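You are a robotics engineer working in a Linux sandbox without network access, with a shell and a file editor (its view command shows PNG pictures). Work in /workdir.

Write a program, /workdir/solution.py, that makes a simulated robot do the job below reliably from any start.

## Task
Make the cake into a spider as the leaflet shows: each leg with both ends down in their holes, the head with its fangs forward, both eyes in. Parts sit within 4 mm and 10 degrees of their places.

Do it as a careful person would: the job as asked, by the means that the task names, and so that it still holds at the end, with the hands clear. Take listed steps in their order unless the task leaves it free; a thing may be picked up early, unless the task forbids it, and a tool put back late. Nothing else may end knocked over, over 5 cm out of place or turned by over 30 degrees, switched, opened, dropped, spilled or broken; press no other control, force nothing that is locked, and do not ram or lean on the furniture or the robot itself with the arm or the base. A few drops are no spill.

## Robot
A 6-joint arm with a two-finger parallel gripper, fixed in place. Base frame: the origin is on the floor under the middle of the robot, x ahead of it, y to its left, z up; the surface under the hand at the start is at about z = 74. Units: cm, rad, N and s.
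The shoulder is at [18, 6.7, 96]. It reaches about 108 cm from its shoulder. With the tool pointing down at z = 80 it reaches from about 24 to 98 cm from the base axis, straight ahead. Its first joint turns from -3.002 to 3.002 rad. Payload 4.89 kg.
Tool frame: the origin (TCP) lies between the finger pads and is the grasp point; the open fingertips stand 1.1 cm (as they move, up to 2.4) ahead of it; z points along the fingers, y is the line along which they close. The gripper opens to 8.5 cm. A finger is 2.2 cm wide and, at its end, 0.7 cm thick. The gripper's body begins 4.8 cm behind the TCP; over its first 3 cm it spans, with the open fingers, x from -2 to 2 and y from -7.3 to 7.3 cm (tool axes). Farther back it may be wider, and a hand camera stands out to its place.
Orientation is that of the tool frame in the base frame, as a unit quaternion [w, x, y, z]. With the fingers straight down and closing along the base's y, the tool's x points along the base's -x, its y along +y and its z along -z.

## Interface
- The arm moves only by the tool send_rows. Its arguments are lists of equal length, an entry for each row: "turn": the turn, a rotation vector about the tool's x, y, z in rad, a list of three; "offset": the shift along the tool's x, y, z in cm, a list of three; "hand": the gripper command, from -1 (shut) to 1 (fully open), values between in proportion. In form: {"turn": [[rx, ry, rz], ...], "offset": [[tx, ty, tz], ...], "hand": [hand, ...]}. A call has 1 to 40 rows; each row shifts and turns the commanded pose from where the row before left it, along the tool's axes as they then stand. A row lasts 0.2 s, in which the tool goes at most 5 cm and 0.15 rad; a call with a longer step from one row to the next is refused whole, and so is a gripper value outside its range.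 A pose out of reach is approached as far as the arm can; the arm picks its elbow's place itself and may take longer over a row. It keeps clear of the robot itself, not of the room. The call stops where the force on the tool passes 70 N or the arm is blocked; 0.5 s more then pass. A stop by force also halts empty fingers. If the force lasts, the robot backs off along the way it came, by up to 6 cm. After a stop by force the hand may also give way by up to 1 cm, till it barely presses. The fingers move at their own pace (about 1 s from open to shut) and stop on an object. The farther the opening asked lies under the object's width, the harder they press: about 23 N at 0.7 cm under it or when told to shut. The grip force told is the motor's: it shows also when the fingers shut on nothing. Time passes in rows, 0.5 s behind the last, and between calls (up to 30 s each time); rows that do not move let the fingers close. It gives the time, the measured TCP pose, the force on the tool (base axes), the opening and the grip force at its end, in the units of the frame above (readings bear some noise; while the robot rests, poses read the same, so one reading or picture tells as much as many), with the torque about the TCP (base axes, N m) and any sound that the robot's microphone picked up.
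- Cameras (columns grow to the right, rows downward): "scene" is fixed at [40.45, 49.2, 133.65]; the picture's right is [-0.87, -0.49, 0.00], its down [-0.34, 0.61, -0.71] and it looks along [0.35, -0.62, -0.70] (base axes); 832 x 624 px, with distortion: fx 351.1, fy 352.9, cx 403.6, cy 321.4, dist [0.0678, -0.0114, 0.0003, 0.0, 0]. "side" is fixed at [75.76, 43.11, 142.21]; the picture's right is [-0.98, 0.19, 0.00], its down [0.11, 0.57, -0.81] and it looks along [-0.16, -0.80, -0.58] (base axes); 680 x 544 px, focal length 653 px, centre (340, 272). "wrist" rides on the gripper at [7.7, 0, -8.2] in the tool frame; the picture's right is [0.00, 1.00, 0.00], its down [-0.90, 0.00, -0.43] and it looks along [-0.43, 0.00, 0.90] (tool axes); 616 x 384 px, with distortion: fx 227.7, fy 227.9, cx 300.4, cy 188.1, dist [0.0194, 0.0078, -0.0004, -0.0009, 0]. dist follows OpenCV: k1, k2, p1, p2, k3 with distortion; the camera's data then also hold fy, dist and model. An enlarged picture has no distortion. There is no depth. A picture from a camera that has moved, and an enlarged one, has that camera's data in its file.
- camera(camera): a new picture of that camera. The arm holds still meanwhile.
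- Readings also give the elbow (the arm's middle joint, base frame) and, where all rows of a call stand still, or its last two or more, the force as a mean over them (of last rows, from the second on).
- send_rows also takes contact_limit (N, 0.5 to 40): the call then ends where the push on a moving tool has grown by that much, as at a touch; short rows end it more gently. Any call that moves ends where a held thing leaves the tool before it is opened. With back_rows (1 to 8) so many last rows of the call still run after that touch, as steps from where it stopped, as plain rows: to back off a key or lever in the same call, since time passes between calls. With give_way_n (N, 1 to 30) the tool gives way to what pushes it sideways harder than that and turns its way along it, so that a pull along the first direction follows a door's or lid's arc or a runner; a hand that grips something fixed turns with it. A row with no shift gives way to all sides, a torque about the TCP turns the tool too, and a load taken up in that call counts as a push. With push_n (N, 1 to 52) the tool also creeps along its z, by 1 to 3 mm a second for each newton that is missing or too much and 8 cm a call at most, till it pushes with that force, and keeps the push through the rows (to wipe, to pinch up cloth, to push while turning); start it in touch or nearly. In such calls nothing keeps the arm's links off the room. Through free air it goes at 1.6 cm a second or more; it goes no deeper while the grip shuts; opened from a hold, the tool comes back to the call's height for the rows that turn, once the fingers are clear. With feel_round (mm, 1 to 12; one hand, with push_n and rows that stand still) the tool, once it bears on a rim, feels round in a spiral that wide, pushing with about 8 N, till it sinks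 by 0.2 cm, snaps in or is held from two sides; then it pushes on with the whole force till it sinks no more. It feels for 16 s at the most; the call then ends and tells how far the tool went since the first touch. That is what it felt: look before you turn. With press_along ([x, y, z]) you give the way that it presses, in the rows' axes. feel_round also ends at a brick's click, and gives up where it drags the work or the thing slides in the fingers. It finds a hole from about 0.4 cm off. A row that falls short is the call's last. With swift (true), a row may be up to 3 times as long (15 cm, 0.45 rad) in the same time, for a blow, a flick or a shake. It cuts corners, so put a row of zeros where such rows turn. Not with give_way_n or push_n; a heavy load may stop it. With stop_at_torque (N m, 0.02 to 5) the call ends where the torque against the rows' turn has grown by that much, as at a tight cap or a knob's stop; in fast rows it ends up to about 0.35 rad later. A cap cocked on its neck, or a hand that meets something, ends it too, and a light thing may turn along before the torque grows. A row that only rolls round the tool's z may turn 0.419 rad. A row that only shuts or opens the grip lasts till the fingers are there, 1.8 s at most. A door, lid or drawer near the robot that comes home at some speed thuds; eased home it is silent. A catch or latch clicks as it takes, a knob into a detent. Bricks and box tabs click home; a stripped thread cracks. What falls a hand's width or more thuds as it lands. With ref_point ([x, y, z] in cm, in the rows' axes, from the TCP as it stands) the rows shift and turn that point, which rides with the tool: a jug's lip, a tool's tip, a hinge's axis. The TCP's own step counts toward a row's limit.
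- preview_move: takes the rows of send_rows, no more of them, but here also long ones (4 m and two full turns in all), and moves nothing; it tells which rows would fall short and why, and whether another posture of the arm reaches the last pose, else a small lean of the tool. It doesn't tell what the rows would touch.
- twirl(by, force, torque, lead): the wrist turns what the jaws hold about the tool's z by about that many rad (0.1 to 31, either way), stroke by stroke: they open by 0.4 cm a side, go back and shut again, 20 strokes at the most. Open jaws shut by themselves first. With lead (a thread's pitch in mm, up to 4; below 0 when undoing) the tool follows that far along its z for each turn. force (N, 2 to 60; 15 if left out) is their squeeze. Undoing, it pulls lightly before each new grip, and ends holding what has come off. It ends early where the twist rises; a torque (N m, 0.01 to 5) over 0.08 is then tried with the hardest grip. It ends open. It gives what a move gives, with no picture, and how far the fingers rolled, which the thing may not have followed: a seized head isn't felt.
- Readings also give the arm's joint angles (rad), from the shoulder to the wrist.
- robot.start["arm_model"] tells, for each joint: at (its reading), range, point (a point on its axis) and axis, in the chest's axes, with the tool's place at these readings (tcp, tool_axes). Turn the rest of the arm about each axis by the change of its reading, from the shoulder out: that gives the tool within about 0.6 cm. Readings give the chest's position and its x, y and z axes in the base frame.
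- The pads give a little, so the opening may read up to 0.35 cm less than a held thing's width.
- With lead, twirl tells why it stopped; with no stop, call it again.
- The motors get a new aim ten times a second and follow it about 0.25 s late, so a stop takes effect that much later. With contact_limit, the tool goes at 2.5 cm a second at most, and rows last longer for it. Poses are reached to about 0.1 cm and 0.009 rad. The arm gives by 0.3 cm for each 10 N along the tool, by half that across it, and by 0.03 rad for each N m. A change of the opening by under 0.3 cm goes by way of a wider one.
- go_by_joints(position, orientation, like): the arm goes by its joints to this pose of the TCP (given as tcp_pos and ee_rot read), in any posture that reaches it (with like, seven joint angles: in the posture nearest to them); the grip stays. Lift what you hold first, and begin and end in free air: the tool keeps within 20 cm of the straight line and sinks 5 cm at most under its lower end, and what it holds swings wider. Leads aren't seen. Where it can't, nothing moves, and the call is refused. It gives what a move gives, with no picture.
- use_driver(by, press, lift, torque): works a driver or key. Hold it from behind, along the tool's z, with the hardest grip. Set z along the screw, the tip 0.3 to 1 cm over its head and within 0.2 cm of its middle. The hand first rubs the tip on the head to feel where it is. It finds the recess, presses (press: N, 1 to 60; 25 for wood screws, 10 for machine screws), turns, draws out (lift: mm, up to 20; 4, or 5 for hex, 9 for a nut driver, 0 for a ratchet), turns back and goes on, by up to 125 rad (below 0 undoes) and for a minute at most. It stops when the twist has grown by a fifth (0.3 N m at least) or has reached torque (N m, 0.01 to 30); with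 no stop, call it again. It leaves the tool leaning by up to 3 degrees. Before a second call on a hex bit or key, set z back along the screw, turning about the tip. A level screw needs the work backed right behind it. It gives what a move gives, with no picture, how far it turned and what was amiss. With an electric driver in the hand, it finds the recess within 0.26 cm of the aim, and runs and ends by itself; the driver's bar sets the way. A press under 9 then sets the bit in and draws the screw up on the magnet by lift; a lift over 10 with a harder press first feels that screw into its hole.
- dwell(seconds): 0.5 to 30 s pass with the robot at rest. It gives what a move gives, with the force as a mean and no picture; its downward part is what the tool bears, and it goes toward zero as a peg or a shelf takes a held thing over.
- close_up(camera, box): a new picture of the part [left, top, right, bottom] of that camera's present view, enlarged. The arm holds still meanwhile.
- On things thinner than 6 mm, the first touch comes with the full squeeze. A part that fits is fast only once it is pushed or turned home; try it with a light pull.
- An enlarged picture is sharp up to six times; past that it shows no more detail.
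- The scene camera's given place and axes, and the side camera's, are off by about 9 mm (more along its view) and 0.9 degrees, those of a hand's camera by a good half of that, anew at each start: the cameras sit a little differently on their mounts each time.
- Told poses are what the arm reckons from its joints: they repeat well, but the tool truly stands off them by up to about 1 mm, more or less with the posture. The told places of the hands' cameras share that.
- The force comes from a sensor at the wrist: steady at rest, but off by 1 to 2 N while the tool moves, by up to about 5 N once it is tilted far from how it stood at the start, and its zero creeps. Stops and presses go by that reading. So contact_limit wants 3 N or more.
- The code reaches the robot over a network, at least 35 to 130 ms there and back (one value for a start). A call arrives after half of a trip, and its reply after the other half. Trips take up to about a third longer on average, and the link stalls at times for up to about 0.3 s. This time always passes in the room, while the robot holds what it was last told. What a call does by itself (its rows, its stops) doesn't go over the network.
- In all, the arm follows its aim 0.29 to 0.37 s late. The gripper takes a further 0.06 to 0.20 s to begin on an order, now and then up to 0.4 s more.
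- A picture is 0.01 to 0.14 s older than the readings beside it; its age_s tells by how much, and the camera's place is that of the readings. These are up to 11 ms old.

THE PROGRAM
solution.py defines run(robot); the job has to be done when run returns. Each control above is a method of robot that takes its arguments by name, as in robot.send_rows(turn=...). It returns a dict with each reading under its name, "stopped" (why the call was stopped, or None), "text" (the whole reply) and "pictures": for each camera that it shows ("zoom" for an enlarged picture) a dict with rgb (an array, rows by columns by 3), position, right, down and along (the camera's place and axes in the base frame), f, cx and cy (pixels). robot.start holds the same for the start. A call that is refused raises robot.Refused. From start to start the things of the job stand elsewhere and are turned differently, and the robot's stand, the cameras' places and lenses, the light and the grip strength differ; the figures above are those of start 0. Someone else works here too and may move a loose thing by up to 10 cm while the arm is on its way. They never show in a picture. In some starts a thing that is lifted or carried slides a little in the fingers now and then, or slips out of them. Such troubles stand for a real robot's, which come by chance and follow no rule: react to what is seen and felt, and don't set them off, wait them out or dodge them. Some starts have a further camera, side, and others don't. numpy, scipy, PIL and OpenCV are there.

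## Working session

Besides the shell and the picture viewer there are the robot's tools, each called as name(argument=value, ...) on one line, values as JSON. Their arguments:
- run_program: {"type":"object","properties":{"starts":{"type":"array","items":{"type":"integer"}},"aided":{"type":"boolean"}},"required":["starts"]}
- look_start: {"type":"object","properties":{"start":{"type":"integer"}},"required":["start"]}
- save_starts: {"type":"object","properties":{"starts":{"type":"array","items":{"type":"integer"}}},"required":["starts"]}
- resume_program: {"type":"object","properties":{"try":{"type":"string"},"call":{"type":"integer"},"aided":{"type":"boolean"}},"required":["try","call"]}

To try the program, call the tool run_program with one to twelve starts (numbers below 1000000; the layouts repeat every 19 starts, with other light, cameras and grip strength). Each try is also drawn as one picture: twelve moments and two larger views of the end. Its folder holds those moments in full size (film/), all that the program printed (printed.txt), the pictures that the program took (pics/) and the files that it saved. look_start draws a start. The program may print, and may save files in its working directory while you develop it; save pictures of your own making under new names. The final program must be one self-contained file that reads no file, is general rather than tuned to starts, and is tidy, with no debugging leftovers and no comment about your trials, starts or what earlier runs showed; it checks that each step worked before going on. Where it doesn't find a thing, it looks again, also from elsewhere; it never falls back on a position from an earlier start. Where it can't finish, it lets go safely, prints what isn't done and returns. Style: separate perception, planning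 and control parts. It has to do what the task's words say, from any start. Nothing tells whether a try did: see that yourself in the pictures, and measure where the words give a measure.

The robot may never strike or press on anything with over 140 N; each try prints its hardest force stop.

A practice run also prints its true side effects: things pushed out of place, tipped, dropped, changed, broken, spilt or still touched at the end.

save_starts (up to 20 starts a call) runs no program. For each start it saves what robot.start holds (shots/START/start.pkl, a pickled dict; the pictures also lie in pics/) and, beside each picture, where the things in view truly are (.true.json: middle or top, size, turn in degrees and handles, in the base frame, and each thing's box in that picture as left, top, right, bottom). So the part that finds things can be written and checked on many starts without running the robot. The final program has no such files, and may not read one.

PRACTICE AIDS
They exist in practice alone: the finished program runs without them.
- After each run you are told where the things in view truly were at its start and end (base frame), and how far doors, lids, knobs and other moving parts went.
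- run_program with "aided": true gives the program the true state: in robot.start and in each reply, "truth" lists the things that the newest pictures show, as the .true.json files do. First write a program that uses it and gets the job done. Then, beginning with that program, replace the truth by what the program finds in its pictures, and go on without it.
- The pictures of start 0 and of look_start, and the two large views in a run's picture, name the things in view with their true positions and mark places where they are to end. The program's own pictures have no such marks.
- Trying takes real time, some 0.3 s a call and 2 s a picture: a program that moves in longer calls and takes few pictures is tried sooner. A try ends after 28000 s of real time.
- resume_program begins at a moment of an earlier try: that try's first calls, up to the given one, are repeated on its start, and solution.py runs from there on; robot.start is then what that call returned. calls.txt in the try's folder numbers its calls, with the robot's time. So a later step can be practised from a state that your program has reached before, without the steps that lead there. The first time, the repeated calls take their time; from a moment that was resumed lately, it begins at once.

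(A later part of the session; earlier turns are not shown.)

```bash
cd /workdir; cat src/00_geometry.py src/10_shapes.py src/20_view.py
```

```text
"""Makes the cake into the spider of the leaflet: eight legs, a head, two eyes.

Lengths are in cm, angles in rad, forces in N. The parts of this file are
geometry, the shapes of the things, perception, planning, control and the job.
"""
from collections import namedtuple
from itertools import combinations, product

import cv2
import numpy as np
from scipy.ndimage import gaussian_filter1d
from scipy.spatial.transform import Rotation

# =============================================================================
# Geometry
# =============================================================================

X, Y, Z = np.eye(3)


def norm(v):
    return np.linalg.norm(v, axis=-1)


def unit(v):
    return v / np.maximum(norm(v), 1e-9)[..., None]


def turn(rotation_vector):
    return cv2.Rodrigues(np.array(rotation_vector, float))[0]


def turn_vector(matrix):
    return cv2.Rodrigues(np.array(matrix, float))[0].ravel()


def bearing(angle):
    """Level unit vector(s) with this heading."""
    return np.stack([np.cos(angle), np.sin(angle), np.zeros_like(angle)], axis=-1)


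def axes_round(z, x=(0.31, 0.93, 0.17)):
    """Rotation matrix with this z axis and its x axis as near as can be to x."""
    z = unit(np.asarray(z, float))
    y = unit(np.cross(z, x))
    return np.column_stack([np.cross(y, z), y, z])


def angle_between(a, b):
    return np.arccos(np.clip(np.dot(unit(a), unit(b)), -1, 1))


class Pose:
    """A position p and a rotation R. `a @ b` chains poses or maps points."""

    def __init__(self, p=(0, 0, 0), R=np.eye(3)):
        self.p = np.array(p, float)
        self.R = np.array(R, float)

    @staticmethod
    def upright(p, heading):
        return Pose(p, turn(heading * Z))

    def __matmul__(self, other):
        if isinstance(other, Pose):
            return Pose(self @ other.p, self.R @ other.R)
        return np.asarray(other, float) @ self.R.T + self.p

    def inverse(self):
        return Pose(-self.p @ self.R, self.R.T)

    def shifted(self, shift):
        return Pose(self.p + shift, self.R)

    def nudged(self, step):
        """The pose after a shift and a turn (six numbers) in its own axes."""
        return self @ Pose(step[:3], turn(step[3:]))

    def step_to(self, other):
        """The six numbers that nudge this pose onto the other."""
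        change = self.inverse() @ other
        return np.concatenate([change.p, turn_vector(change.R)])

    @property
    def heading(self):
        return np.arctan2(self.R[1, 0], self.R[0, 0])

    @property
    def tilt(self):
        return angle_between(self.R[:, 2], Z)


# A box of these half sizes, grown by `radius` sideways and by `fillet` all round.
Solid = namedtuple("Solid", "pose half radius fillet", defaults=(0.0, 0.0))


def box(low, high):
    low, high = np.array(low, float), np.array(high, float)
    return Solid(Pose((low + high) / 2), np.abs(high - low) / 2)


def cylinder(radius, bottom, top):
    return Solid(Pose((bottom + top) / 2 * Z), (top - bottom) / 2 * Z, radius)


def ball(centre, radius):
    return Solid(Pose(centre), np.zeros(3), 0.0, radius)


def rod(a, b, radius):
    return Solid(Pose((a + b) / 2, axes_round(b - a)), norm(b - a) / 2 * Z, 0.0, radius)


def moved(pose, solids):
    return [solid._replace(pose=pose @ solid.pose) for solid in solids]


class Space:
    """Tells how far points are from a set of solids."""

    def __init__(self, solids):
        solids = list(solids) or [ball(-1e4 * Z, 0.0)]
        self.axes = np.hstack([s.pose.R for s in solids])
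        self.origins = np.hstack([s.pose.p @ s.pose.R for s in solids])
        self.half = np.array([s.half for s in solids])
        self.radius = np.array([s.radius for s in solids])
        self.fillet = np.array([s.fillet for s in solids])

    def distance(self, points):
        local = (points @ self.axes - self.origins).reshape(len(points), len(self.half), 3)
        out = np.abs(local) - self.half
        across = np.hypot(np.maximum(out[..., 0], 0), np.maximum(out[..., 1], 0))
        across += np.minimum(np.maximum(out[..., 0], out[..., 1]), 0) - self.radius
        apart = np.hypot(np.maximum(across, 0), np.maximum(out[..., 2], 0))
        return (apart + np.minimum(np.maximum(across, out[..., 2]), 0) - self.fillet).min(axis=1)

    def hides(self, points, eye):
        """Which of the points lie behind a solid, seen from the eye."""
        ways, ranges = unit(eye - points), norm(eye - points)
        gone = np.full(len(points), 0.5)
        hidden = np.zeros(len(points), bool)
        for _ in range(20):
            going = np.flatnonzero(~hidden & (gone < np.minimum(ranges, 20)))
            if not len(going):
                break
            free = self.distance(points[going] + gone[going, None] * ways[going])
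            hidden[going] = free < 0
            gone[going] += np.maximum(free, 0.3)
        return hidden


# =============================================================================
# Shapes: what the things measure, and how they look to a camera at `eye`
# =============================================================================

TABLE_HEIGHT = 74.0

# Edge points with outward normals, the colour that falls off along the normals,
# and the widest search in which the edge is not mistaken for a neighbour.
Edge = namedtuple("Edge", "points normals colour reach", defaults=(np.inf,))

# A small spot of some colour, seen from the side that it faces (0: from all sides).
Mark = namedtuple("Mark", "point facing colour")


def spaced(count):
    return (np.arange(count) + 0.5) / count


def crease(points, tangents, outward, eye):
    normals = unit(np.cross(points - eye, tangents))
    return points, normals * np.sign(np.sum(normals * outward, axis=1))[:, None]


def rim(centre, radius, count, eye):
    """A level circle."""
    outward = bearing(2 * np.pi * spaced(count))
    return crease(centre + radius * outward, np.cross(Z, outward), outward, eye)


def oblong(centre, half_x, half_y, corner, gap, eye):
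    """The straight stretches of a level rectangle, a point every `gap`."""
    points, outward = [], []
    for out, near, far in ((X, half_x, half_y), (-X, half_x, half_y),
                           (Y, half_y, half_x), (-Y, half_y, half_x)):
        steps = (2 * spaced(int(2 * (far - corner) / gap) + 1) - 1) * (far - corner)
        points += [centre + near * out + step * np.cross(Z, out) for step in steps]
        outward += [out] * len(steps)
    return crease(np.array(points), np.cross(Z, outward), np.array(outward), eye)


def far_side(points, normals, eye):
    """Those points of a solid's top edge that stand out against the background."""
    keep = np.sum((normals * (eye - points))[:, :2], axis=1) < 0
    return points[keep], normals[keep]


def rod_sides(a, b, radius, count, eye):
    along = unit(b - a)
    toward = eye - a - along * np.dot(eye - a, along)
    sine = min(radius / norm(toward), 1.0)
    side = np.sqrt(1 - sine ** 2) * np.cross(along, unit(toward))
    normals = np.repeat([sine * unit(toward) + side, sine * unit(toward) - side], count, axis=0)
    return a + np.tile(spaced(count), 2)[:, None] * (b - a) + radius * normals, normals


def ball_outline(centre, radius, count, eye):
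    sine = radius / norm(eye - centre)
    normals = np.sqrt(1 - sine ** 2) * bearing(2 * np.pi * spaced(count)) + sine * Z
    normals = normals @ axes_round(eye - centre).T
    return centre + radius * normals, normals


def lathe_outline(profile, count, eye):
    """The outline of a convex body turned about z from (radius, height) pairs."""
    body = np.vstack([r * bearing(2 * np.pi * spaced(72)) + z * Z for r, z in profile])
    axes = axes_round(-eye)
    seen = (body - eye) @ axes
    flat = seen / seen[:, 2:]
    hull = cv2.convexHull(np.float32(100 * flat[:, :2]), returnPoints=False).ravel()
    corners = body[np.append(hull, hull[0])]
    lengths = np.append(0, np.cumsum(norm(np.diff(flat[np.append(hull, hull[0])], axis=0))))
    at = spaced(count) * lengths[-1]
    points = np.column_stack([np.interp(at, lengths, column) for column in corners.T])
    tangents = np.diff(corners, axis=0)[np.searchsorted(lengths, at) - 1]
    return crease(points, tangents, points - unit(eye) * (points @ unit(eye))[:, None], eye)


class BoardShape:
    """The cake on its board. Origin: the middle of the cake's top; x points forward."""
    name = "cake board"
    height = 6.2
    slab_middle = np.array([-1.2, 0.0, -4.5])
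    slab_half = (10.92, 14.93)
    slot = np.array([4.0, 0.0, 0.0])
    hip_radius = 5.3
    leg_headings = {"short leg": np.radians([114, 86, -114, -86]),
                    "long leg": np.radians([142, 58, -142, -58])}
    solids = [cylinder(6.5, -4.4, 0.0), ball((-2.2, 0, -0.5), 3.1),
              Solid(Pose((-1.2, 0, -5.4)), np.array([8.0, 12.0, 0.8]), 3.0)]

    def edges(self, eye):
        slab = oblong(self.slab_middle, *self.slab_half, 3.0, 1.0, eye)
        edges = [Edge(*far_side(*slab, eye), "orange"),
                 Edge(*far_side(*rim(-0.12 * Z, 6.54, 80, eye), eye), "dark"),
                 Edge(*oblong(self.slot - 0.09 * Z, 0.46, 0.74, 0.15, 0.2, eye), "dark", 0.3)]
        for leg in (SHORT_LEG, LONG_LEG):
            for out in bearing(self.leg_headings[leg.name]):
                hip, foot = self.hip_radius * out, (self.hip_radius + leg.span) * out
                edges += [Edge(*rim(hip - 0.09 * Z, 0.51, 10, eye), "dark", 0.3),
                          Edge(*rim(foot - 4.6 * Z, 0.49, 10, eye), "dull", 0.5)]
        return edges


class LegShape:
    """An arch from hip to foot. Origin: the knee ball; x points to the foot's side."""
    radius = 0.83
    thickness = 0.415
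    peg = 1.1

    def __init__(self, name, colour, span, knee_out, knee_up):
        self.name, self.colour, self.span = name, colour, span
        self.standing = BoardShape.height + knee_up
        self.hip = np.array([-knee_out, 0.0, -knee_up])
        self.elbow = self.hip + 1.37 * Z
        self.ankle = self.hip + span * X - 0.7 * Z
        self.foot = self.hip + span * X - 5.4 * Z
        self.tips = np.array([self.hip - self.peg * Z, self.foot])
        self.bones = [(self.tips[0] + 0.4 * Z, self.elbow), (self.elbow, 0 * Z),
                      (0 * Z, self.ankle), (self.ankle, self.foot + 0.4 * Z)]
        self.solids = [ball(0 * Z, self.radius), *(rod(a, b, self.thickness) for a, b in self.bones),
                       *moved(Pose(self.hip), [cylinder(0.78, 0.0, 0.4)])]
        self.marks = [Mark(a + share * (b - a), 0 * Z, "dark") for a, b in self.bones
                      for share in spaced(int(norm(b - a))) if norm(a + share * (b - a)) > 1.2]

    def edges(self, eye):
        def sides(a, b, skip_a, skip_b, count):
            way = unit(b - a)
            return Edge(*rod_sides(a + skip_a * way, b - skip_b * way, self.thickness, count, eye), "dark")
        return [Edge(*ball_outline(0 * Z, self.radius, 28, eye), self.colour),
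                sides(self.elbow, 0 * Z, 0.3, 1.0, 10),
                sides(0 * Z, self.ankle, 1.0, 0.2, 14),
                sides(self.ankle, self.foot, 0.2, 0.3, 10), self.toe(eye)]

    def toe(self, eye):
        """The end of the foot, on the side toward the camera."""
        way = eye - self.foot
        outward = bearing(np.arctan2(way[1], way[0]) + np.linspace(-0.7, 0.7, 14))
        points = self.foot + 0.15 * Z + 0.4 * outward
        return Edge(*crease(points, np.cross(Z, outward), outward - Z, eye), "black")


class HeadShape:
    """A disc on a flat peg. Origin: the middle of the disc; x points to the fangs."""
    name, colour, radius = "head", "dark", 2.47
    bottom, peg, standing = -1.2, 1.5, 2.7
    profile = [(1.75, -1.2), (2.465, -0.73), (2.465, 0.95), (2.42, 1.1)]
    sockets = np.array([[0.2, 1.15, 1.1], [0.2, -1.15, 1.1]])
    fangs = 2.52 * bearing(np.array([0.25, -0.25])) + 0.1 * Z
    tips = np.array([[0.0, 0.0, -2.7]])
    solids = [cylinder(2.46, -0.73, 1.05), cylinder(1.7, -1.2, 0), box((-0.4, -0.65, -2.7), (0.4, 0.65, 0))]
    marks = [*(Mark(socket, Z, "dark") for socket in sockets),
             *(Mark(fang, unit(fang), "white") for fang in fangs), Mark(-2.2 * Z, -Z, "white")]

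    def edges(self, eye):
        edges = [Edge(*lathe_outline(self.profile, 60, eye), "dark")]
        for socket in self.sockets:
            if unit(eye - socket)[2] > 0.45:
                edges.append(Edge(*rim(socket - 0.04 * Z, 0.355, 14, eye), "black", 0.3))
        for fang in self.fangs:
            if unit(eye - fang) @ unit(fang) > 0.1:
                outward = np.repeat([np.cross(Z, unit(fang)), np.cross(unit(fang), Z)], 4, axis=0)
                slopes = Z + 0.28 * outward
                points = fang + 0.235 * outward + np.tile([-0.4, -0.2, 0.0, 0.2], 2)[:, None] * slopes
                edges.append(Edge(*crease(points, slopes, outward, eye), "white", 0.3))
        return edges


class EyeShape:
    """A bead on a thin peg. Origin: the middle of the bead; z points to the pupil."""
    name, colour, radius = "eye", "white", 0.95
    bottom, peg, standing = -0.92, 1.2, 2.12
    profile = [(0.63, -0.75), (0.95, -0.44), (0.95, 0.4), (0.85, 0.63), (0.6, 0.88)]
    tips = np.array([[0.0, 0.0, -2.1]])
    solids = [Solid(Pose(), 0.28 * Z, 0.42, 0.5), cylinder(0.3, -2.1, 0)]
    marks = [Mark(0.92 * Z, Z, "dark"), Mark(-1.5 * Z, -0.3 * Z, "white")]

    def edges(self, eye):
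        edges = [Edge(*lathe_outline(self.profile, 36, eye), "white"),
                 Edge(*rod_sides(-1.8 * Z, -1.0 * Z, 0.3, 5, eye), "white", 0.5)]
        if unit(eye)[2] > 0.5:
            edges.append(Edge(*rim(0.92 * Z, 0.5, 20, eye), "dark", 0.5))
        return edges


class StandShape:
    """The wooden topper stand. Origin: the middle of its top."""
    name, height, half = "topper stand", 2.3, (3.0, 7.5)
    solids = [Solid(Pose(-1.15 * Z), np.array([2.0, 6.5, 1.15]), 1.0)]

    def edges(self, eye):
        return [Edge(*far_side(*oblong(0 * Z, *self.half, 1.0, 0.4, eye), eye), "wood")]


class BlockShape:
    """One leg's stretch of a drying block. Origin: its hip hole; x points to the foot hole."""
    name = "drying block"
    solids = [box((-1.6, -2.4, -6.2), (1.6, 2.4, 0.0)), box((1.6, -2.4, -6.2), (9.0, 2.4, -4.4)),
              box((9.0, -2.4, -6.2), (9.6, 2.4, -5.3))]


BOARD, HEAD, EYE, STAND, BLOCK = BoardShape(), HeadShape(), EyeShape(), StandShape(), BlockShape()
SHORT_LEG = LegShape("short leg", "purple", 5.7, 3.17, 3.52)
LONG_LEG = LegShape("long leg", "green", 7.3, 4.05, 4.62)


def fingertip(opening):
    """How far the fingertips stand ahead of the TCP."""
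    return np.sqrt(5.75 ** 2 - (opening / 2 - 0.55) ** 2) - 3.3


def finger_boxes(opening):
    """The fingers and their linkage, in the tool frame."""
    tip, half = fingertip(opening), opening / 2
    span = max(half + 3.2, 6.4)
    boxes = [box((-2, -span, -9.5), (2, span, tip - 6))]
    for near, far, thick, wide in ((0, 0.6, 0.9, 1.1), (0.6, 3.6, 1.45, 1.1), (3.6, 6, 3.2, 1.95)):
        boxes += [box((-wide, side * half, tip - far), (wide, side * (half + thick), tip - near))
                  for side in (1, -1)]
    return boxes


HAND_BOXES = [box((-3.8, -3.8, -20), (3.8, 3.8, -6.5)), box((3.8, -1.4, -11.5), (10, 1.4, -7.4)),
              box((-6, -1.5, -13), (-3.8, 1.5, -7.5))]


# =============================================================================
# Perception: pictures, and fitting shapes to them
# =============================================================================

# Colours as weights of red, green and blue.
COLOURS = {"dark": (-1, 0, 0), "black": (-0.7, -0.7, -0.7), "white": (0, 0, 1), "orange": (1, 0, -1), "dull": (-1, 0, 1),
           "green": (-0.5, 1, -0.5), "purple": (0.2, -1, 0.8), "wood": (0, 1, 0)}


class Thing:
    """A shape at a pose. `squash` is how the fingers deform it, in its own axes."""

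    def __init__(self, shape, pose, squash=np.eye(3)):
        self.shape, self.pose, self.squash = shape, pose, squash

    @property
    def solids(self):
        return moved(self.pose, self.shape.solids)


class Mount:
    """How a camera truly sits, against where it is said to be."""

    def __init__(self):
        self.error = Pose()


class View:
    """A picture without distortion, with its camera's pose and the fingers masked."""

    def __init__(self, picture, mount, tool=None, opening=None):
        self.rgb, self.mount = picture["rgb"], mount
        self.size = np.array(self.rgb.shape[1::-1])
        self.focal = np.array([picture["f"], picture.get("fy", picture["f"])])
        self.centre = np.array([picture["cx"], picture["cy"]]) - 0.5
        axes = np.column_stack([picture[key] for key in ("right", "down", "along")])
        self.told = Pose(picture["position"], turn(turn_vector(axes)))
        self.layers = {}
        self.clear = np.ones(self.rgb.shape[:2], np.uint8)
        if "dist" in picture:
            lens = np.array([[self.focal[0], 0, self.centre[0]], [0, self.focal[1], self.centre[1]], Z])
            self.rgb = cv2.undistort(self.rgb, lens, np.array(picture["dist"]))
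            self.clear = cv2.undistort(255 * self.clear, lens, np.array(picture["dist"])) // 255
        if tool is not None:
            for part in moved(tool, finger_boxes(opening)):
                corners = self.project(part.pose @ (np.array(list(product((-1, 1), repeat=3))) * part.half))
                cv2.fillConvexPoly(self.clear, cv2.convexHull(np.int32(corners)), 0)

    @property
    def pose(self):
        return self.told @ self.mount.error

    def project(self, points):
        seen = self.pose.inverse() @ points
        return seen[..., :2] / np.maximum(seen[..., 2:], 0.1) * self.focal + self.centre

    def ray(self, pixel):
        return unit(self.pose.R @ np.append((pixel - self.centre) / self.focal, 1))

    def scale(self, point):
        """Pixels per cm at this point."""
        return self.focal[0] / max((self.pose.inverse() @ point)[2], 0.1)

    def layer(self, colour):
        if colour not in self.layers:
            self.layers[colour] = cv2.GaussianBlur(self.rgb @ np.float32(COLOURS[colour]), (0, 0), 0.8)
        return self.layers[colour]

    def shows(self, points):
        return look_up(self.clear, self.project(points)) > 0


def look_up(image, pixels):
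    """The image's values at these pixel positions, 0 outside it."""
    grid = np.float32(pixels).reshape(-1, pixels.shape[-2] if pixels.ndim > 2 else 1, 2)
    return cv2.remap(image, grid, None, cv2.INTER_LINEAR).reshape(pixels.shape[:-1] + image.shape[2:])


def edge_offsets(view, edge, reach):
    """How far along its normal each point has the picture's edge; nan where it has none."""
    start = view.project(edge.points)
    stride = (view.project(edge.points + 0.01 * edge.normals) - start) / 0.01
    step = max(0.6 / norm(stride).mean(), reach / 14)
    count = max(int(reach / step), 3)
    shifts = np.arange(-count - 3, count + 4) * step
    pixels = np.clip(start[:, None] + shifts[:, None] * stride[:, None], 0, view.size - 1)
    falls = -4 * gaussian_filter1d(look_up(view.layer(edge.colour), pixels), 1.3, axis=1, order=1)
    falls[look_up(view.clear, pixels) == 0] = 0
    before, here, after = falls[:, 2:-4], falls[:, 3:-3], falls[:, 4:-2]
    nearness = np.exp(-np.linspace(-1, 1, 2 * count + 1) ** 2)
    strength = np.where((here >= before) & (here > after) & (here > 4), here * nearness, 0)
    best = np.arange(len(start)), strength.argmax(axis=1)
    bend = np.minimum(before[best] - 2 * here[best] + after[best], -1e-6)
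    offsets = shifts[best[1] + 3] + 0.5 * step * (before[best] - after[best]) / bend
    return np.where(strength[best] > 0, offsets, np.nan)


def measure_edges(thing, view, reach, blockers):
    """Points, normals and offsets of those edges of the thing that the view should show."""
    unsquash = np.linalg.inv(thing.squash)
    eye = unsquash @ (thing.pose.inverse() @ view.pose.p)
    edges = [edge for edge in thing.shape.edges(eye) if reach <= edge.reach]
    points, normals = np.vstack([e.points for e in edges]), np.vstack([e.normals for e in edges])
    colours = np.concatenate([[e.colour] * len(e.points) for e in edges])
    shown = ~Space(thing.shape.solids).hides(points + 0.1 * normals, eye)
    points, normals = thing.pose @ (points @ thing.squash), unit(normals @ unsquash) @ thing.pose.R.T
    shown &= view.shows(points)
    shown[shown] = ~Space(blockers).hides((points + 0.1 * normals)[shown], view.pose.p)
    offsets = np.full(len(points), np.nan)
    for colour in set(colours[shown]):
        group = shown & (colours == colour)
        offsets[group] = edge_offsets(view, Edge(points[group], normals[group], colour), reach)
    return points[shown], normals[shown], offsets[shown]


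def leverage(pose, points, normals):
    """How far each of the six nudges of a pose moves the points along their normals."""
    return np.hstack([normals @ pose.R, np.cross(points - pose.p, normals) @ pose.R])


def fit(thing, views, spread, reaches, blockers=(), mount_spread=None):
    """Moves the thing till its edges lie on those of the pictures.

    `spread` says how far the six numbers of its pose may be off, `reaches` how far
    each round searches. With `mount_spread`, the camera's mount is corrected too.
    Gives the share of the edge points that were found where they belong.
    """
    mount, guess = views[0].mount, thing.pose
    stiffness = np.concatenate([spread, [1e-6] * 6 if mount_spread is None else mount_spread]) ** -2.0
    for reach in reaches:
        rows, offsets = [], []
        for view in views:
            points, normals, found = measure_edges(thing, view, reach, blockers)
            rows.append(np.hstack([leverage(thing.pose, points, normals), -leverage(view.pose, points, normals)]))
            offsets.append(found)
        rows, offsets = np.vstack(rows), np.concatenate(offsets)
        expected, found = len(offsets), ~np.isnan(offsets)
        rows, offsets = rows[found], offsets[found]
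        astray = np.concatenate([guess.step_to(thing.pose), np.zeros(6)])
        step = np.zeros(12)
        for width in reach * np.array([0.6, 0.4, 0.3, 0.2, 0.2, 0.2]):
            weights = 1 / (1 + ((rows @ step - offsets) / width) ** 2) / max(reach / 3, 0.08) ** 2
            step = np.linalg.solve((rows.T * weights) @ rows + np.diag(stiffness),
                                   (rows.T * weights) @ offsets - stiffness * astray)
        thing.pose = thing.pose.nudged(step[:6])
        mount.error = mount.error.nudged(step[6:])
    tolerance = 0.05 + 0.6 / np.mean([view.scale(thing.pose.p) for view in views])
    return np.sum(np.abs(rows @ step - offsets) < tolerance) / max(expected, 20)


def level(shift, heading):
    """The spread of a thing that stands upright at a known height."""
    return np.array([shift, shift, 0.02, 0.001, 0.001, heading])


def from_above(view, image, middle, half, cell):
    """The image as it falls on a level square round `middle`; rows run along y."""
    steps = np.arange(-half, half + cell / 2, cell)
    grid = middle + steps[None, :, None] * X + steps[:, None, None] * Y
    return look_up(image * view.clear, view.project(grid)), grid


def match_oblong(chart, grid, half_x, half_y, margin):
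    """Pose and score of the rectangle that best has high values inside and low ones round it."""
    cell = grid[0, 1, 0] - grid[0, 0, 0]
    steps = cell * np.arange(-(count := int((np.hypot(half_x, half_y) + margin) / cell)), count + 1)
    plane = steps[None, :, None] * X + steps[:, None, None] * Y
    best = (None, -np.inf)
    for heading in np.pi * spaced(45):
        out = (np.abs(plane @ turn(heading * Z))[..., :2] - (half_x, half_y)).max(axis=-1)
        inside, around = out < 0, (out >= 0) & (out < margin)
        stencil = np.float32(inside / inside.sum() - around / around.sum())
        scores = cv2.filter2D(chart, -1, stencil, borderType=cv2.BORDER_CONSTANT)
        if scores.max() > best[1]:
            best = (Pose.upright(grid[np.unravel_index(scores.argmax(), scores.shape)], heading), scores.max())
    return best


def spot_board(view, middle):
    """The board's rough pose, facing the robot, and how well the orange slab matches."""
    red, _, blue = np.float32(view.rgb).transpose(2, 0, 1)
    orange = np.clip(((red - blue) / (red + blue + 30) - 0.45) / 0.12, -1, 1)
    orange[red < 70] = 0
    slab_height = TABLE_HEIGHT + BOARD.height + BOARD.slab_middle[2]
    chart, grid = from_above(view, orange, np.append(middle[:2], slab_height), 60, 0.6)
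    slab, score = match_oblong(chart, grid, *BOARD.slab_half, 2.5)
    if slab.R[:, 0] @ slab.p > 0:
        slab = slab @ Pose.upright(0 * Z, np.pi)
    return slab @ Pose(-BOARD.slab_middle), score
```

```bash
cd /workdir; cat src/30_find.py src/35_scene.py src/40_kinematics.py src/45_plan.py
```

```text
def tint(view, colour):
    """An image, in ratios of brightness, in which things of this colour stand out."""
    red, green, blue = np.log(np.float32(view.rgb) + 10).transpose(2, 0, 1)
    if colour == "green":
        return np.maximum(green - np.maximum(red, blue), 0.05)
    if colour == "purple":
        return np.maximum(np.minimum(blue, red + 0.5) - green, 0.15)
    return np.minimum(green, blue) if colour == "white" else -red


def disc(diameter):
    return cv2.getStructuringElement(cv2.MORPH_ELLIPSE, (int(diameter) | 1,) * 2)


def round_spots(view, shape, near):
    """Rays to round spots with the shape's colour and size, each with its roundness."""
    shrink = min(1.0, 10 / (shape.radius * view.scale(near)))
    radius = shrink * shape.radius * view.scale(near)
    image = cv2.resize(tint(view, shape.colour), None, fx=shrink, fy=shrink, interpolation=cv2.INTER_AREA)
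    image = cv2.morphologyEx(image, cv2.MORPH_CLOSE, disc((1.3 if shape is EYE else 0.3) * radius))
    image = cv2.morphologyEx(image, cv2.MORPH_OPEN, disc(0.8 * radius))
    slopes = np.gradient(cv2.GaussianBlur(image, (0, 0), 0.15 * radius))
    softening = np.hypot(*slopes) + 0.25 / radius
    offsets = np.mgrid[-16:17, -16:17] + 1e-6
    ring = np.exp(-((np.hypot(*offsets) / radius - 1.05) / 0.25) ** 2)
    roundness = -sum(cv2.filter2D(slope / softening, -1, offset / np.hypot(*offsets) * ring / ring.sum())
                     for slope, offset in zip(slopes, offsets))
    roundness *= np.clip((image - np.median(image)) / (0.25 if isinstance(shape, LegShape) else 0.55), 0, 1)
    peaks = np.argwhere((roundness == cv2.dilate(roundness, disc(2 * radius))) & (roundness > 0.35))
    pixels = (peaks[:, ::-1] + 0.5) / shrink - 0.5
    return [(view.ray(pixel), roundness[tuple(peak)]) for peak, pixel in zip(peaks, pixels)
            if view.clear[int(pixel[1]), int(pixel[0])]]


def crossing(origins, rays):
    """The point nearest to all rays, and its distance from each."""
    across = np.eye(3) - rays[:, :, None] * rays[:, None, :]
    point = np.linalg.solve(across.sum(axis=0) + 1e-9 * np.eye(3), np.einsum("nij,nj->i", across, origins))
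    return point, norm(np.cross(point - origins, rays))


def sightings(shape, views, targets):
    """Places over the table where several views agree on a spot like the shape, best first."""
    spots = [(index, *spot) for index, (view, near) in enumerate(zip(views, targets))
             for spot in round_spots(view, shape, near)]
    if not spots:
        return []
    sources, rays, roundness = (np.array(column) for column in zip(*spots))
    origins = np.array([views[index].pose.p for index in sources])
    slack = 0.35 + 0.15 * shape.radius
    groups = []
    for pair in map(list, combinations(range(len(spots)), 2)):
        if sources[pair[0]] != sources[pair[1]] and angle_between(*rays[pair]) > 0.12:
            point, misses = crossing(origins[pair], rays[pair])
            if misses.max() < slack and 0 < point[2] - TABLE_HEIGHT < 12.5:
                members = np.flatnonzero(norm(np.cross(point - origins, rays)) < 1.5 * slack)
                groups.append((np.sum(roundness[members] - 0.3), members))
    found, used = [], set()
    for score, members in sorted(groups, key=lambda group: -group[0]):
        if used.isdisjoint(members):
            used.update(members)
            found.append((crossing(origins[members], rays[members])[0], score))
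    return found


def mark_scores(shape, centre, rotations, views):
    """How well the shape's marks meet small spots of their colour, for each rotation."""
    scores = np.zeros(len(rotations))
    for view, mark in product(views, shape.marks):
        key = (mark.colour, "spots")
        if key not in view.layers:
            scale = view.scale(centre)
            spots = cv2.morphologyEx(cv2.GaussianBlur(tint(view, mark.colour), (0, 0), 1.0),
                                     cv2.MORPH_TOPHAT, disc(1.5 * scale))
            view.layers[key] = (cv2.GaussianBlur(np.minimum(spots, 1.2), (0, 0), 0.2 * scale) - 0.15) * view.clear
        facing = rotations @ mark.facing @ unit(view.pose.p - centre) + 1 - norm(mark.facing)
        scores += np.clip(3 * facing, 0, 1) * look_up(view.layers[key], view.project(centre + rotations @ mark.point))
    lowest = centre[2] + (rotations[:, 2] @ shape.tips.T).min(axis=1)
    return scores - 10 * np.maximum(TABLE_HEIGHT - 0.3 - lowest, 0)


def recognise(shape, centre, views, blockers=()):
    """The pose, turned any way, in which the shape best fits the views; and how well."""
    chance = np.random.default_rng(0)
    turns = Rotation.from_quat(chance.normal(size=(12000, 4)))
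    for wobble in (0.08, 0.03, 0.0):
        order = np.argsort(-mark_scores(shape, centre, turns.as_matrix(), views))
        turns = turns[np.repeat(order[:300], 10 if wobble else 1)]
        turns = Rotation.from_rotvec(chance.normal(0, wobble, (len(turns), 3))) * turns
    fits = []
    while len(turns) and len(fits) < 3:
        thing = Thing(shape, Pose(centre, turns[0].as_matrix()))
        fits.append((fit(thing, views, [0.5] * 3 + [0.3] * 3, (0.6, 0.4, 0.3, 0.2, 0.15), blockers), thing))
        points = turns.as_matrix() @ np.transpose([mark.point for mark in shape.marks])
        turns = turns[np.linalg.norm(points - points[0], axis=1).max(axis=1) > 0.8]
    quality, thing = max(fits, key=lambda pair: pair[0])
    return thing, quality


def spot_stand(views, middle, others):
    """The topper stand near `middle`, or None: a pale oblong that is none of the other solids."""
    total, count = 0, 0
    for view in views:
        red, green, blue = np.log(np.float32(view.rgb) + 10).transpose(2, 0, 1)
        warm = red - blue > 0.25
        pale = np.clip(green - np.median(green[warm]), 0, 0.4) / 0.4 * warm * (red - green < 0.45)
        chart, grid = from_above(view, pale, np.append(middle[:2], TABLE_HEIGHT + STAND.height), 36, 0.3)
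        total, count = total + chart, count + view.shows(grid)
    chart = total / np.maximum(count, 1)
    chart[Space(others).distance(grid.reshape(-1, 3)).reshape(chart.shape) < 0.8] = 0
    pose, score = match_oblong(np.float32(chart), grid, *STAND.half, 1.2)
    stand = Thing(STAND, pose)
    return stand if score > 0.3 and fit(stand, views, level(1.0, 0.1), (1.0, 0.5, 0.3), others) > 0.5 else None



def frame_round(part, place=None):
    """Middle and radius of a picture that shows the part, and its place too."""
    ends = np.vstack([0 * Z, part.shape.tips])
    points = part.pose @ ends if place is None else np.vstack([part.pose @ ends, place @ part.shape.tips])
    middle = (points.min(axis=0) + points.max(axis=0)) / 2
    return middle, max(norm(points - middle).max(), part.shape.radius) + 1.5


def fit_in_hand(part, view, tool, blockers):
    """Fits a held part; it may have slid between the pads and turned about the line through them."""
    expected = part.pose
    quality = fit(part, [view], [0.15, 0.15, 0.05, 0.03, 0.03, 0.03], (0.4, 0.3, 0.2, 0.12), blockers)
    return quality

# A place for a part: its pose is given in the frame of the thing that carries it.
Seat = namedtuple("Seat", "label shape carrier pose")


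def leaflet_seats():
    """The places of all parts, in the order of the leaflet."""
    seats = []
    for leg in (SHORT_LEG, LONG_LEG):
        for heading in BOARD.leg_headings[leg.name]:
            side = "left" if heading > 0 else "right"
            end = "front" if abs(heading) < np.pi / 2 else "rear"
            pose = Pose.upright(0 * Z, heading) @ Pose(BOARD.hip_radius * X - leg.hip)
            seats.append(Seat(f"{end} {side} {leg.name}", leg, "board", pose))
    seats.append(Seat("head", HEAD, "board", Pose(BOARD.slot - HEAD.bottom * Z)))
    for side, socket in zip(("left", "right"), HEAD.sockets):
        seats.append(Seat(f"{side} eye", EYE, "head", Pose(socket - EYE.bottom * Z)))
    return seats


def misfit(shape, pose, place):
    """Distance and angle between a part and its place; an eye may spin freely."""
    step = place.step_to(pose)
    return norm(step[:3]), angle_between(pose.R[:, 2], place.R[:, 2]) if shape is EYE else norm(step[3:])


class Scene:
    """What is known to be on the table."""

    def __init__(self, board):
        self.board = board
        self.seats = leaflet_seats()
        self.fitted = {}
        self.loose = []
        self.blocks = []
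        self.stand = None
        self.table_height = board.pose.p[2] - BOARD.height
        self.station = board.pose @ Pose(-BOARD.height * Z)
        leaflet = Solid(Pose((-26.0, -4.0, 13.0), turn(-0.63 * Y)), np.array([1.0, 28.0, 18.0]))
        self.leaflet = moved(self.station, [leaflet, box((-60, -32, 0), (-25, 24, 14))])

    def carrier(self, seat):
        return self.board if seat.carrier == "board" else self.fitted[seat.carrier]

    def place(self, seat):
        return self.carrier(seat).pose @ seat.pose

    def open_seats(self, shape=None):
        return [seat for seat in self.seats if seat.label not in self.fitted and shape in (None, seat.shape)]

    def sits(self, seat, part):
        distance, angle = misfit(seat.shape, part.pose, self.place(seat))
        return distance < 0.35 and angle < 0.15

    def unfit(self, seat):
        """Counts the seat as open again, and the seats on its part too."""
        for other in self.seats:
            if seat.label in (other.label, other.carrier):
                self.fitted.pop(other.label, None)

    def move_board(self, pose):
        """Sets the board's pose, and takes along what is fitted to it."""
        change = pose @ self.board.pose.inverse()
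        for thing in (self.board, *self.fitted.values()):
            thing.pose = change @ thing.pose

    def solids(self, *without):
        things = (self.board, self.stand, *self.fitted.values(), *self.loose, *self.blocks)
        return [solid for thing in things if thing is not None and thing not in without for solid in thing.solids]

    def room(self, point, *without):
        """Everything near this point that the hand must keep off."""
        near = [solid for solid in self.solids(*without) if norm(solid.pose.p - point) < 26 + norm(solid.half)]
        return Space([*near, *self.leaflet, box((-300, -300, 0), (300, 300, self.table_height))])

    def may_hold_part(self, point):
        """False inside the cake, on the leaflet and at a part that is already fitted."""
        return (Space(self.board.solids + self.leaflet).distance(point[None])[0] > 0.3
                and (self.station.inverse() @ point)[0] > -26
                and all(norm(point - part.pose.p) > 1.2 * part.shape.radius for part in self.fitted.values()))

    def stands(self, part):
        """Whether the part is upright: a leg in a pair of holes, another part on the table."""
        return part.pose.tilt < 0.09 and abs(part.pose.p[2] - self.table_height - part.shape.standing) < 0.35

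    def floats(self, part):
        """Whether nothing could be holding the part up."""
        ends = part.pose @ np.vstack([0 * Z, part.shape.tips])
        return (ends[:, 2].min() > self.table_height + STAND.height + part.shape.radius
                and Space(self.solids(part)).distance(ends).min() > part.shape.radius + 0.5)

    def set_straight(self, part):
        """Takes the noise out of a standing part's pose, and notes the drying block under a leg."""
        if self.stands(part):
            height = self.table_height + part.shape.standing
            part.pose = Pose.upright(np.append(part.pose.p[:2], height), part.pose.heading)
            if isinstance(part.shape, LegShape) and norm(part.pose.p - self.board.pose.p) > 15:
                pose = part.pose @ Pose(part.shape.hip)
                self.blocks = [block for block in self.blocks if norm(block.pose.p - pose.p) > 3]
                self.blocks.append(Thing(BLOCK, pose))

    def take_stock(self, views, targets, ignored):
        """Finds the loose parts, the drying blocks and the stand in views of the whole table."""
        self.loose = []
        for shape in (SHORT_LEG, LONG_LEG, HEAD, EYE):
            wanted, ranked = len(self.open_seats(shape)), []
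            places = [(point, score) for point, score in sightings(shape, views, targets)
                      if self.may_hold_part(point) and all(norm(point - other) > 2 for other in ignored)]
            for point, score in places[:wanted + 8 if wanted else 0]:
                showing = [view for view in views if view.shows(point[None])[0]] or views
                part, quality = recognise(shape, point, showing, self.solids(self.stand))
                ranked.append((quality + 0.5 * min(score, 1.0) - 0.5 * self.floats(part), part))
            for rank, part in sorted(ranked, key=lambda pair: -pair[0])[:wanted]:
                if rank > 0.65:
                    self.set_straight(part)
                    self.loose.append(part)
        self.stand = spot_stand(views, self.station @ (25 * Y), self.solids(self.stand))


# =============================================================================
# Planning: reach, clearance, routes, viewpoints and grasps
# =============================================================================

class Kinematics:
    """The arm's joints, from the model given at the start."""
    LEAST_ELBOW_BEND = 0.4

    def __init__(self, start):
        model = start["arm_model"]
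        chest = Pose(start["chest position"], np.transpose(start["chest axes"]))
        self.used = norm(np.array(model["axis"])) > 0.5
        self.home = np.array(model["at"])[self.used]
        self.points = chest @ np.array(model["point"])[self.used]
        self.axes = unit(np.array(model["axis"])[self.used]) @ chest.R.T
        self.tool = chest @ Pose(model["tcp"], turn(turn_vector(np.transpose(model["tool_axes"]))))
        self.low, self.high = np.array(model["range"])[self.used].T + [[0.04], [-0.04]]
        self.low[2] = self.LEAST_ELBOW_BEND
        self.low[4] = 0.3

    def forward(self, joints):
        """The tool's pose, and a point and the direction of each joint's axis."""
        motion, points, axes = Pose(), [], []
        for point, axis, change in zip(self.points, self.axes, joints - self.home):
            points.append(motion @ point)
            axes.append(motion.R @ axis)
            rotation = turn(change * axis)
            motion = motion @ Pose(point - rotation @ point, rotation)
        return motion @ self.tool, np.array(points), np.array(axes)

    def solve(self, goal, seed=None):
        """Joint angles for this tool pose in the arm's usual posture, or None."""
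        joints = (self.home if seed is None else seed).copy()
        for _ in range(25):
            tool, points, axes = self.forward(joints)
            error = np.append(goal.p - tool.p, 30 * turn_vector(goal.R @ tool.R.T))
            if norm(error) < 0.005:
                joints[5] = (joints[5] + np.pi) % (2 * np.pi) - np.pi
                return joints if np.all((self.low < joints) & (joints < self.high)) else None
            effect = np.hstack([np.cross(axes, tool.p - points), 30 * axes])
            step = np.linalg.solve(effect @ effect.T + np.eye(6), effect @ error)
            joints += step / max(1, np.abs(step[:5]).max() / 0.5)
            joints[2] = max(joints[2], self.LEAST_ELBOW_BEND / 2)
        return None

    def within_reach(self, pose):
        """The pose, drawn toward the robot and turned as little as needed to be reached."""
        inward = -unit(pose.p * (1, 1, 0))
        for pull, spin in product(np.arange(0, 40, 1.5), (0, 0.3)):
            nearer = pose.shifted(pull * inward).nudged([0, 0, 0, 0, 0, spin])
            if self.solve(nearer) is not None:
                return nearer
        return None

    def between(self, start, goal, shares):
        """Poses along the straight line, turning the way that the wrist can."""
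        if norm(start.step_to(goal)[3:]) > 0.05:
            first, last = self.solve(start), self.solve(goal)
            if first is not None and last is not None:
                return [Pose(start.p + s * (goal.p - start.p), self.forward(first + s * (last - first))[0].R)
                        for s in shares]
        return [start.nudged(s * start.step_to(goal)) for s in shares]


def tool_down(heading, lean=0.0):
    """Fingers down and the camera toward `heading`; with lean, the wrist tips that way too."""
    return axes_round(-Z, bearing(heading)) @ turn(-lean * Y)


def viewpoint(camera, target, heading, slant, distance, lean=0.0):
    """The tool pose that puts the hand camera `slant` off the vertical over the target."""
    eye = target + distance * (np.sin(slant) * bearing(heading) + np.cos(slant) * Z)
    rotation = tool_down(heading, lean)
    return Pose(eye - rotation @ camera.p, rotation)


SQUASH = 0.38       # so much under a part's width the fingers press about half of what dents it
GAP = 0.5           # between each open finger and the part
STAND_OFF = 6.0     # where the hand looks before it closes in
CARRY_HEIGHT = 13.5  # of the lowest point of hand and part over the table, on the way

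# A way to grip: the tool's pose in the part's frame, the width gripped, and how little it is liked.
Hold = namedtuple("Hold", "tool width cost")
# A hold, the part's pose at its place in the frame of that place, and the hand's least clearance.
Transfer = namedtuple("Transfer", "hold spin clearance")


def hold_at(contact, width, rotation, bite, cost, offset=0.0):
    """Fingertips `bite` past the contact point, and `offset` aside along the tool's x."""
    return Hold(Pose(contact - rotation @ (offset, 0, fingertip(width - SQUASH) - bite), rotation), width, cost)


def holds(shape):
    """The ways to grip a part of this shape."""
    width, headings = 2 * shape.radius, 2 * np.pi * np.arange(24) / 24
    if shape is HEAD:
        return [hold_at(0.3 * Z, width, tool_down(heading, lean), bite, 0.3 * (1 - bite) + 0.5 * max(lean, 0))
                for heading, lean, bite in product(headings, (0, -0.4, -0.8, 0.4, 0.8), (0.9, 0.4))
                if abs(np.cos(heading)) > 0.65]
    if shape is EYE:
        return [hold_at(0 * Z, width, tool_down(heading, lean), bite, (0.6 - bite) + 0.3 * abs(offset), offset)
                for heading, lean, bite, offset in product(headings, (0, -0.4, -0.8, -1.05, -1.3, 0.4, 0.8),
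                                                           (0.6, 0.35), (0, 0.35, -0.35))]
    return [hold_at(0 * Z, width, tool_down(heading, lean), 1.1, 0.3 * heading)
            for heading, lean in product((0, np.pi), (0, 0.2, 0.4, 0.6, -0.2, -0.4))]


def surface(solid, gap):
    """Points on a box, at most `gap` apart."""
    steps = [np.linspace(-half, half, int(2 * half / gap) + 2) for half in solid.half]
    points = np.array(list(product(*steps)))
    return solid.pose @ points[np.any(np.abs(points) > solid.half - 1e-6, axis=1)]


def hand_points(width):
    """Points on the hand, open and shut on this width, and the margin that each needs."""
    fine = finger_boxes(width + 2 * GAP)[1:5] + finger_boxes(width - SQUASH)[1:3]
    coarse = finger_boxes(width + 2 * GAP)[:1] + finger_boxes(width + 2 * GAP)[5:]
    wrist = box((-4.5, -4.5, -30), (4.5, 4.5, -20))
    groups = [(fine, 0.8, 0.0), (coarse, 1.6, 0.1), (HAND_BOXES, 2.5, 0.6), ([wrist], 5.0, 2.0)]
    points = [np.vstack([surface(solid, gap) for solid in solids]) for solids, gap, _ in groups]
    return np.vstack(points), np.concatenate([[group[2]] * len(each) for group, each in zip(groups, points)])


def backed_off(tool, distance):
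    return tool @ Pose(-distance * Z)


def raised(tool, part_points):
    """The tool over this pose, so high that hand and part pass over everything."""
    hand = np.vstack([surface(solid, 20) for solid in finger_boxes(3.0) + HAND_BOXES] + [part_points])
    return tool.shifted(max(TABLE_HEIGHT + CARRY_HEIGHT - (tool @ hand)[:, 2].min(), 0) * Z)


def clear_of_leaflet(scene, tool):
    """The pose, brought forward till the hand is well off the leaflet."""
    hand = np.vstack([surface(solid, 4.0) for solid in finger_boxes(8.5) + HAND_BOXES])
    while Space(scene.leaflet).distance(tool @ hand).min() < 2.0:
        tool = tool.shifted(scene.station.R[:, 0])
    return tool


def route(kinematics, start, goal, part_points):
    """Waypoints up, across and down."""
    up, over = (kinematics.within_reach(raised(pose, part_points)) or pose for pose in (start, goal))
    turning = kinematics.between(up, over, (0.25, 0.5, 0.75))
    sag = max(raised(pose, part_points).p[2] - pose.p[2] for pose in turning)
    if sag > 0.5:
        up, over = (kinematics.within_reach(pose.shifted(sag * Z)) or pose for pose in (up, over))
    return [pose for pose, end in ((up, start), (over, goal)) if norm(pose.p - end.p) > 0.2] + [goal]


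def plan_transfer(kinematics, scene, part, place):
    """The best way to take the part from where it is to this place, or None."""
    shape, enough, least = part.shape, 0.45, 0.1
    here, there = scene.room(part.pose.p, part), scene.room(place.p, part)
    ways = holds(shape)
    points, margins = hand_points(ways[0].width)
    spins = [Pose()]
    if shape is EYE:
        spins = [Pose.upright(drop * Z, angle) for drop in (0, 0.45) for angle in 2 * np.pi * np.arange(24) / 24]
    known = {}

    def clearance(room, tool, part_points):
        """How well the hand keeps clear at this pose and on its way there; -1 if out of reach."""
        key = (room, *np.round([*tool.p, *tool.R.ravel()], 3))
        if key not in known:
            known[key] = (room.distance(tool @ points) - margins).min()
            if known[key] > least:
                ways_in = (backed_off(tool, 2.0), backed_off(tool, STAND_OFF), tool.shifted(2.5 * Z))
                known[key] = min(enough, known[key], *((room.distance(pose @ points) - margins).min() for pose in ways_in))
                high = raised(tool, part_points)
                if any(kinematics.solve(pose) is None for pose in (tool, ways_in[1], high)):
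                    known[key] = -1.0
        return known[key]

    def strain(tool):
        """Cost of leaning the tool and of winding up the wrist."""
        toward_robot = angle_between(tool.R[:, 0] * (1, 1, 0), -tool.p * (1, 1, 0))
        return 0.6 * angle_between(tool.R[:, 2], -Z) + 0.02 * toward_robot

    best, best_cost = None, np.inf
    options = sorted(((hold.cost + strain(part.pose @ hold.tool), hold) for hold in ways), key=lambda pair: pair[0])
    for cost, hold in options:
        if cost + 0.6 * angle_between(hold.tool.R[:, 2], -Z) >= best_cost:
            continue
        carried = hold.tool.inverse() @ shape.tips
        at_pick = clearance(here, part.pose @ hold.tool, carried)
        for spin in spins if at_pick > least else []:
            tool = place @ spin @ hold.tool
            at_place = clearance(there, tool, carried)
            total = cost + strain(tool) + 2 * spin.p[2] + 1.5 * (2 * enough - at_pick - at_place)
            if at_place > least and total < best_cost:
                best, best_cost = Transfer(hold, spin, min(at_pick, at_place)), total
    return best
```

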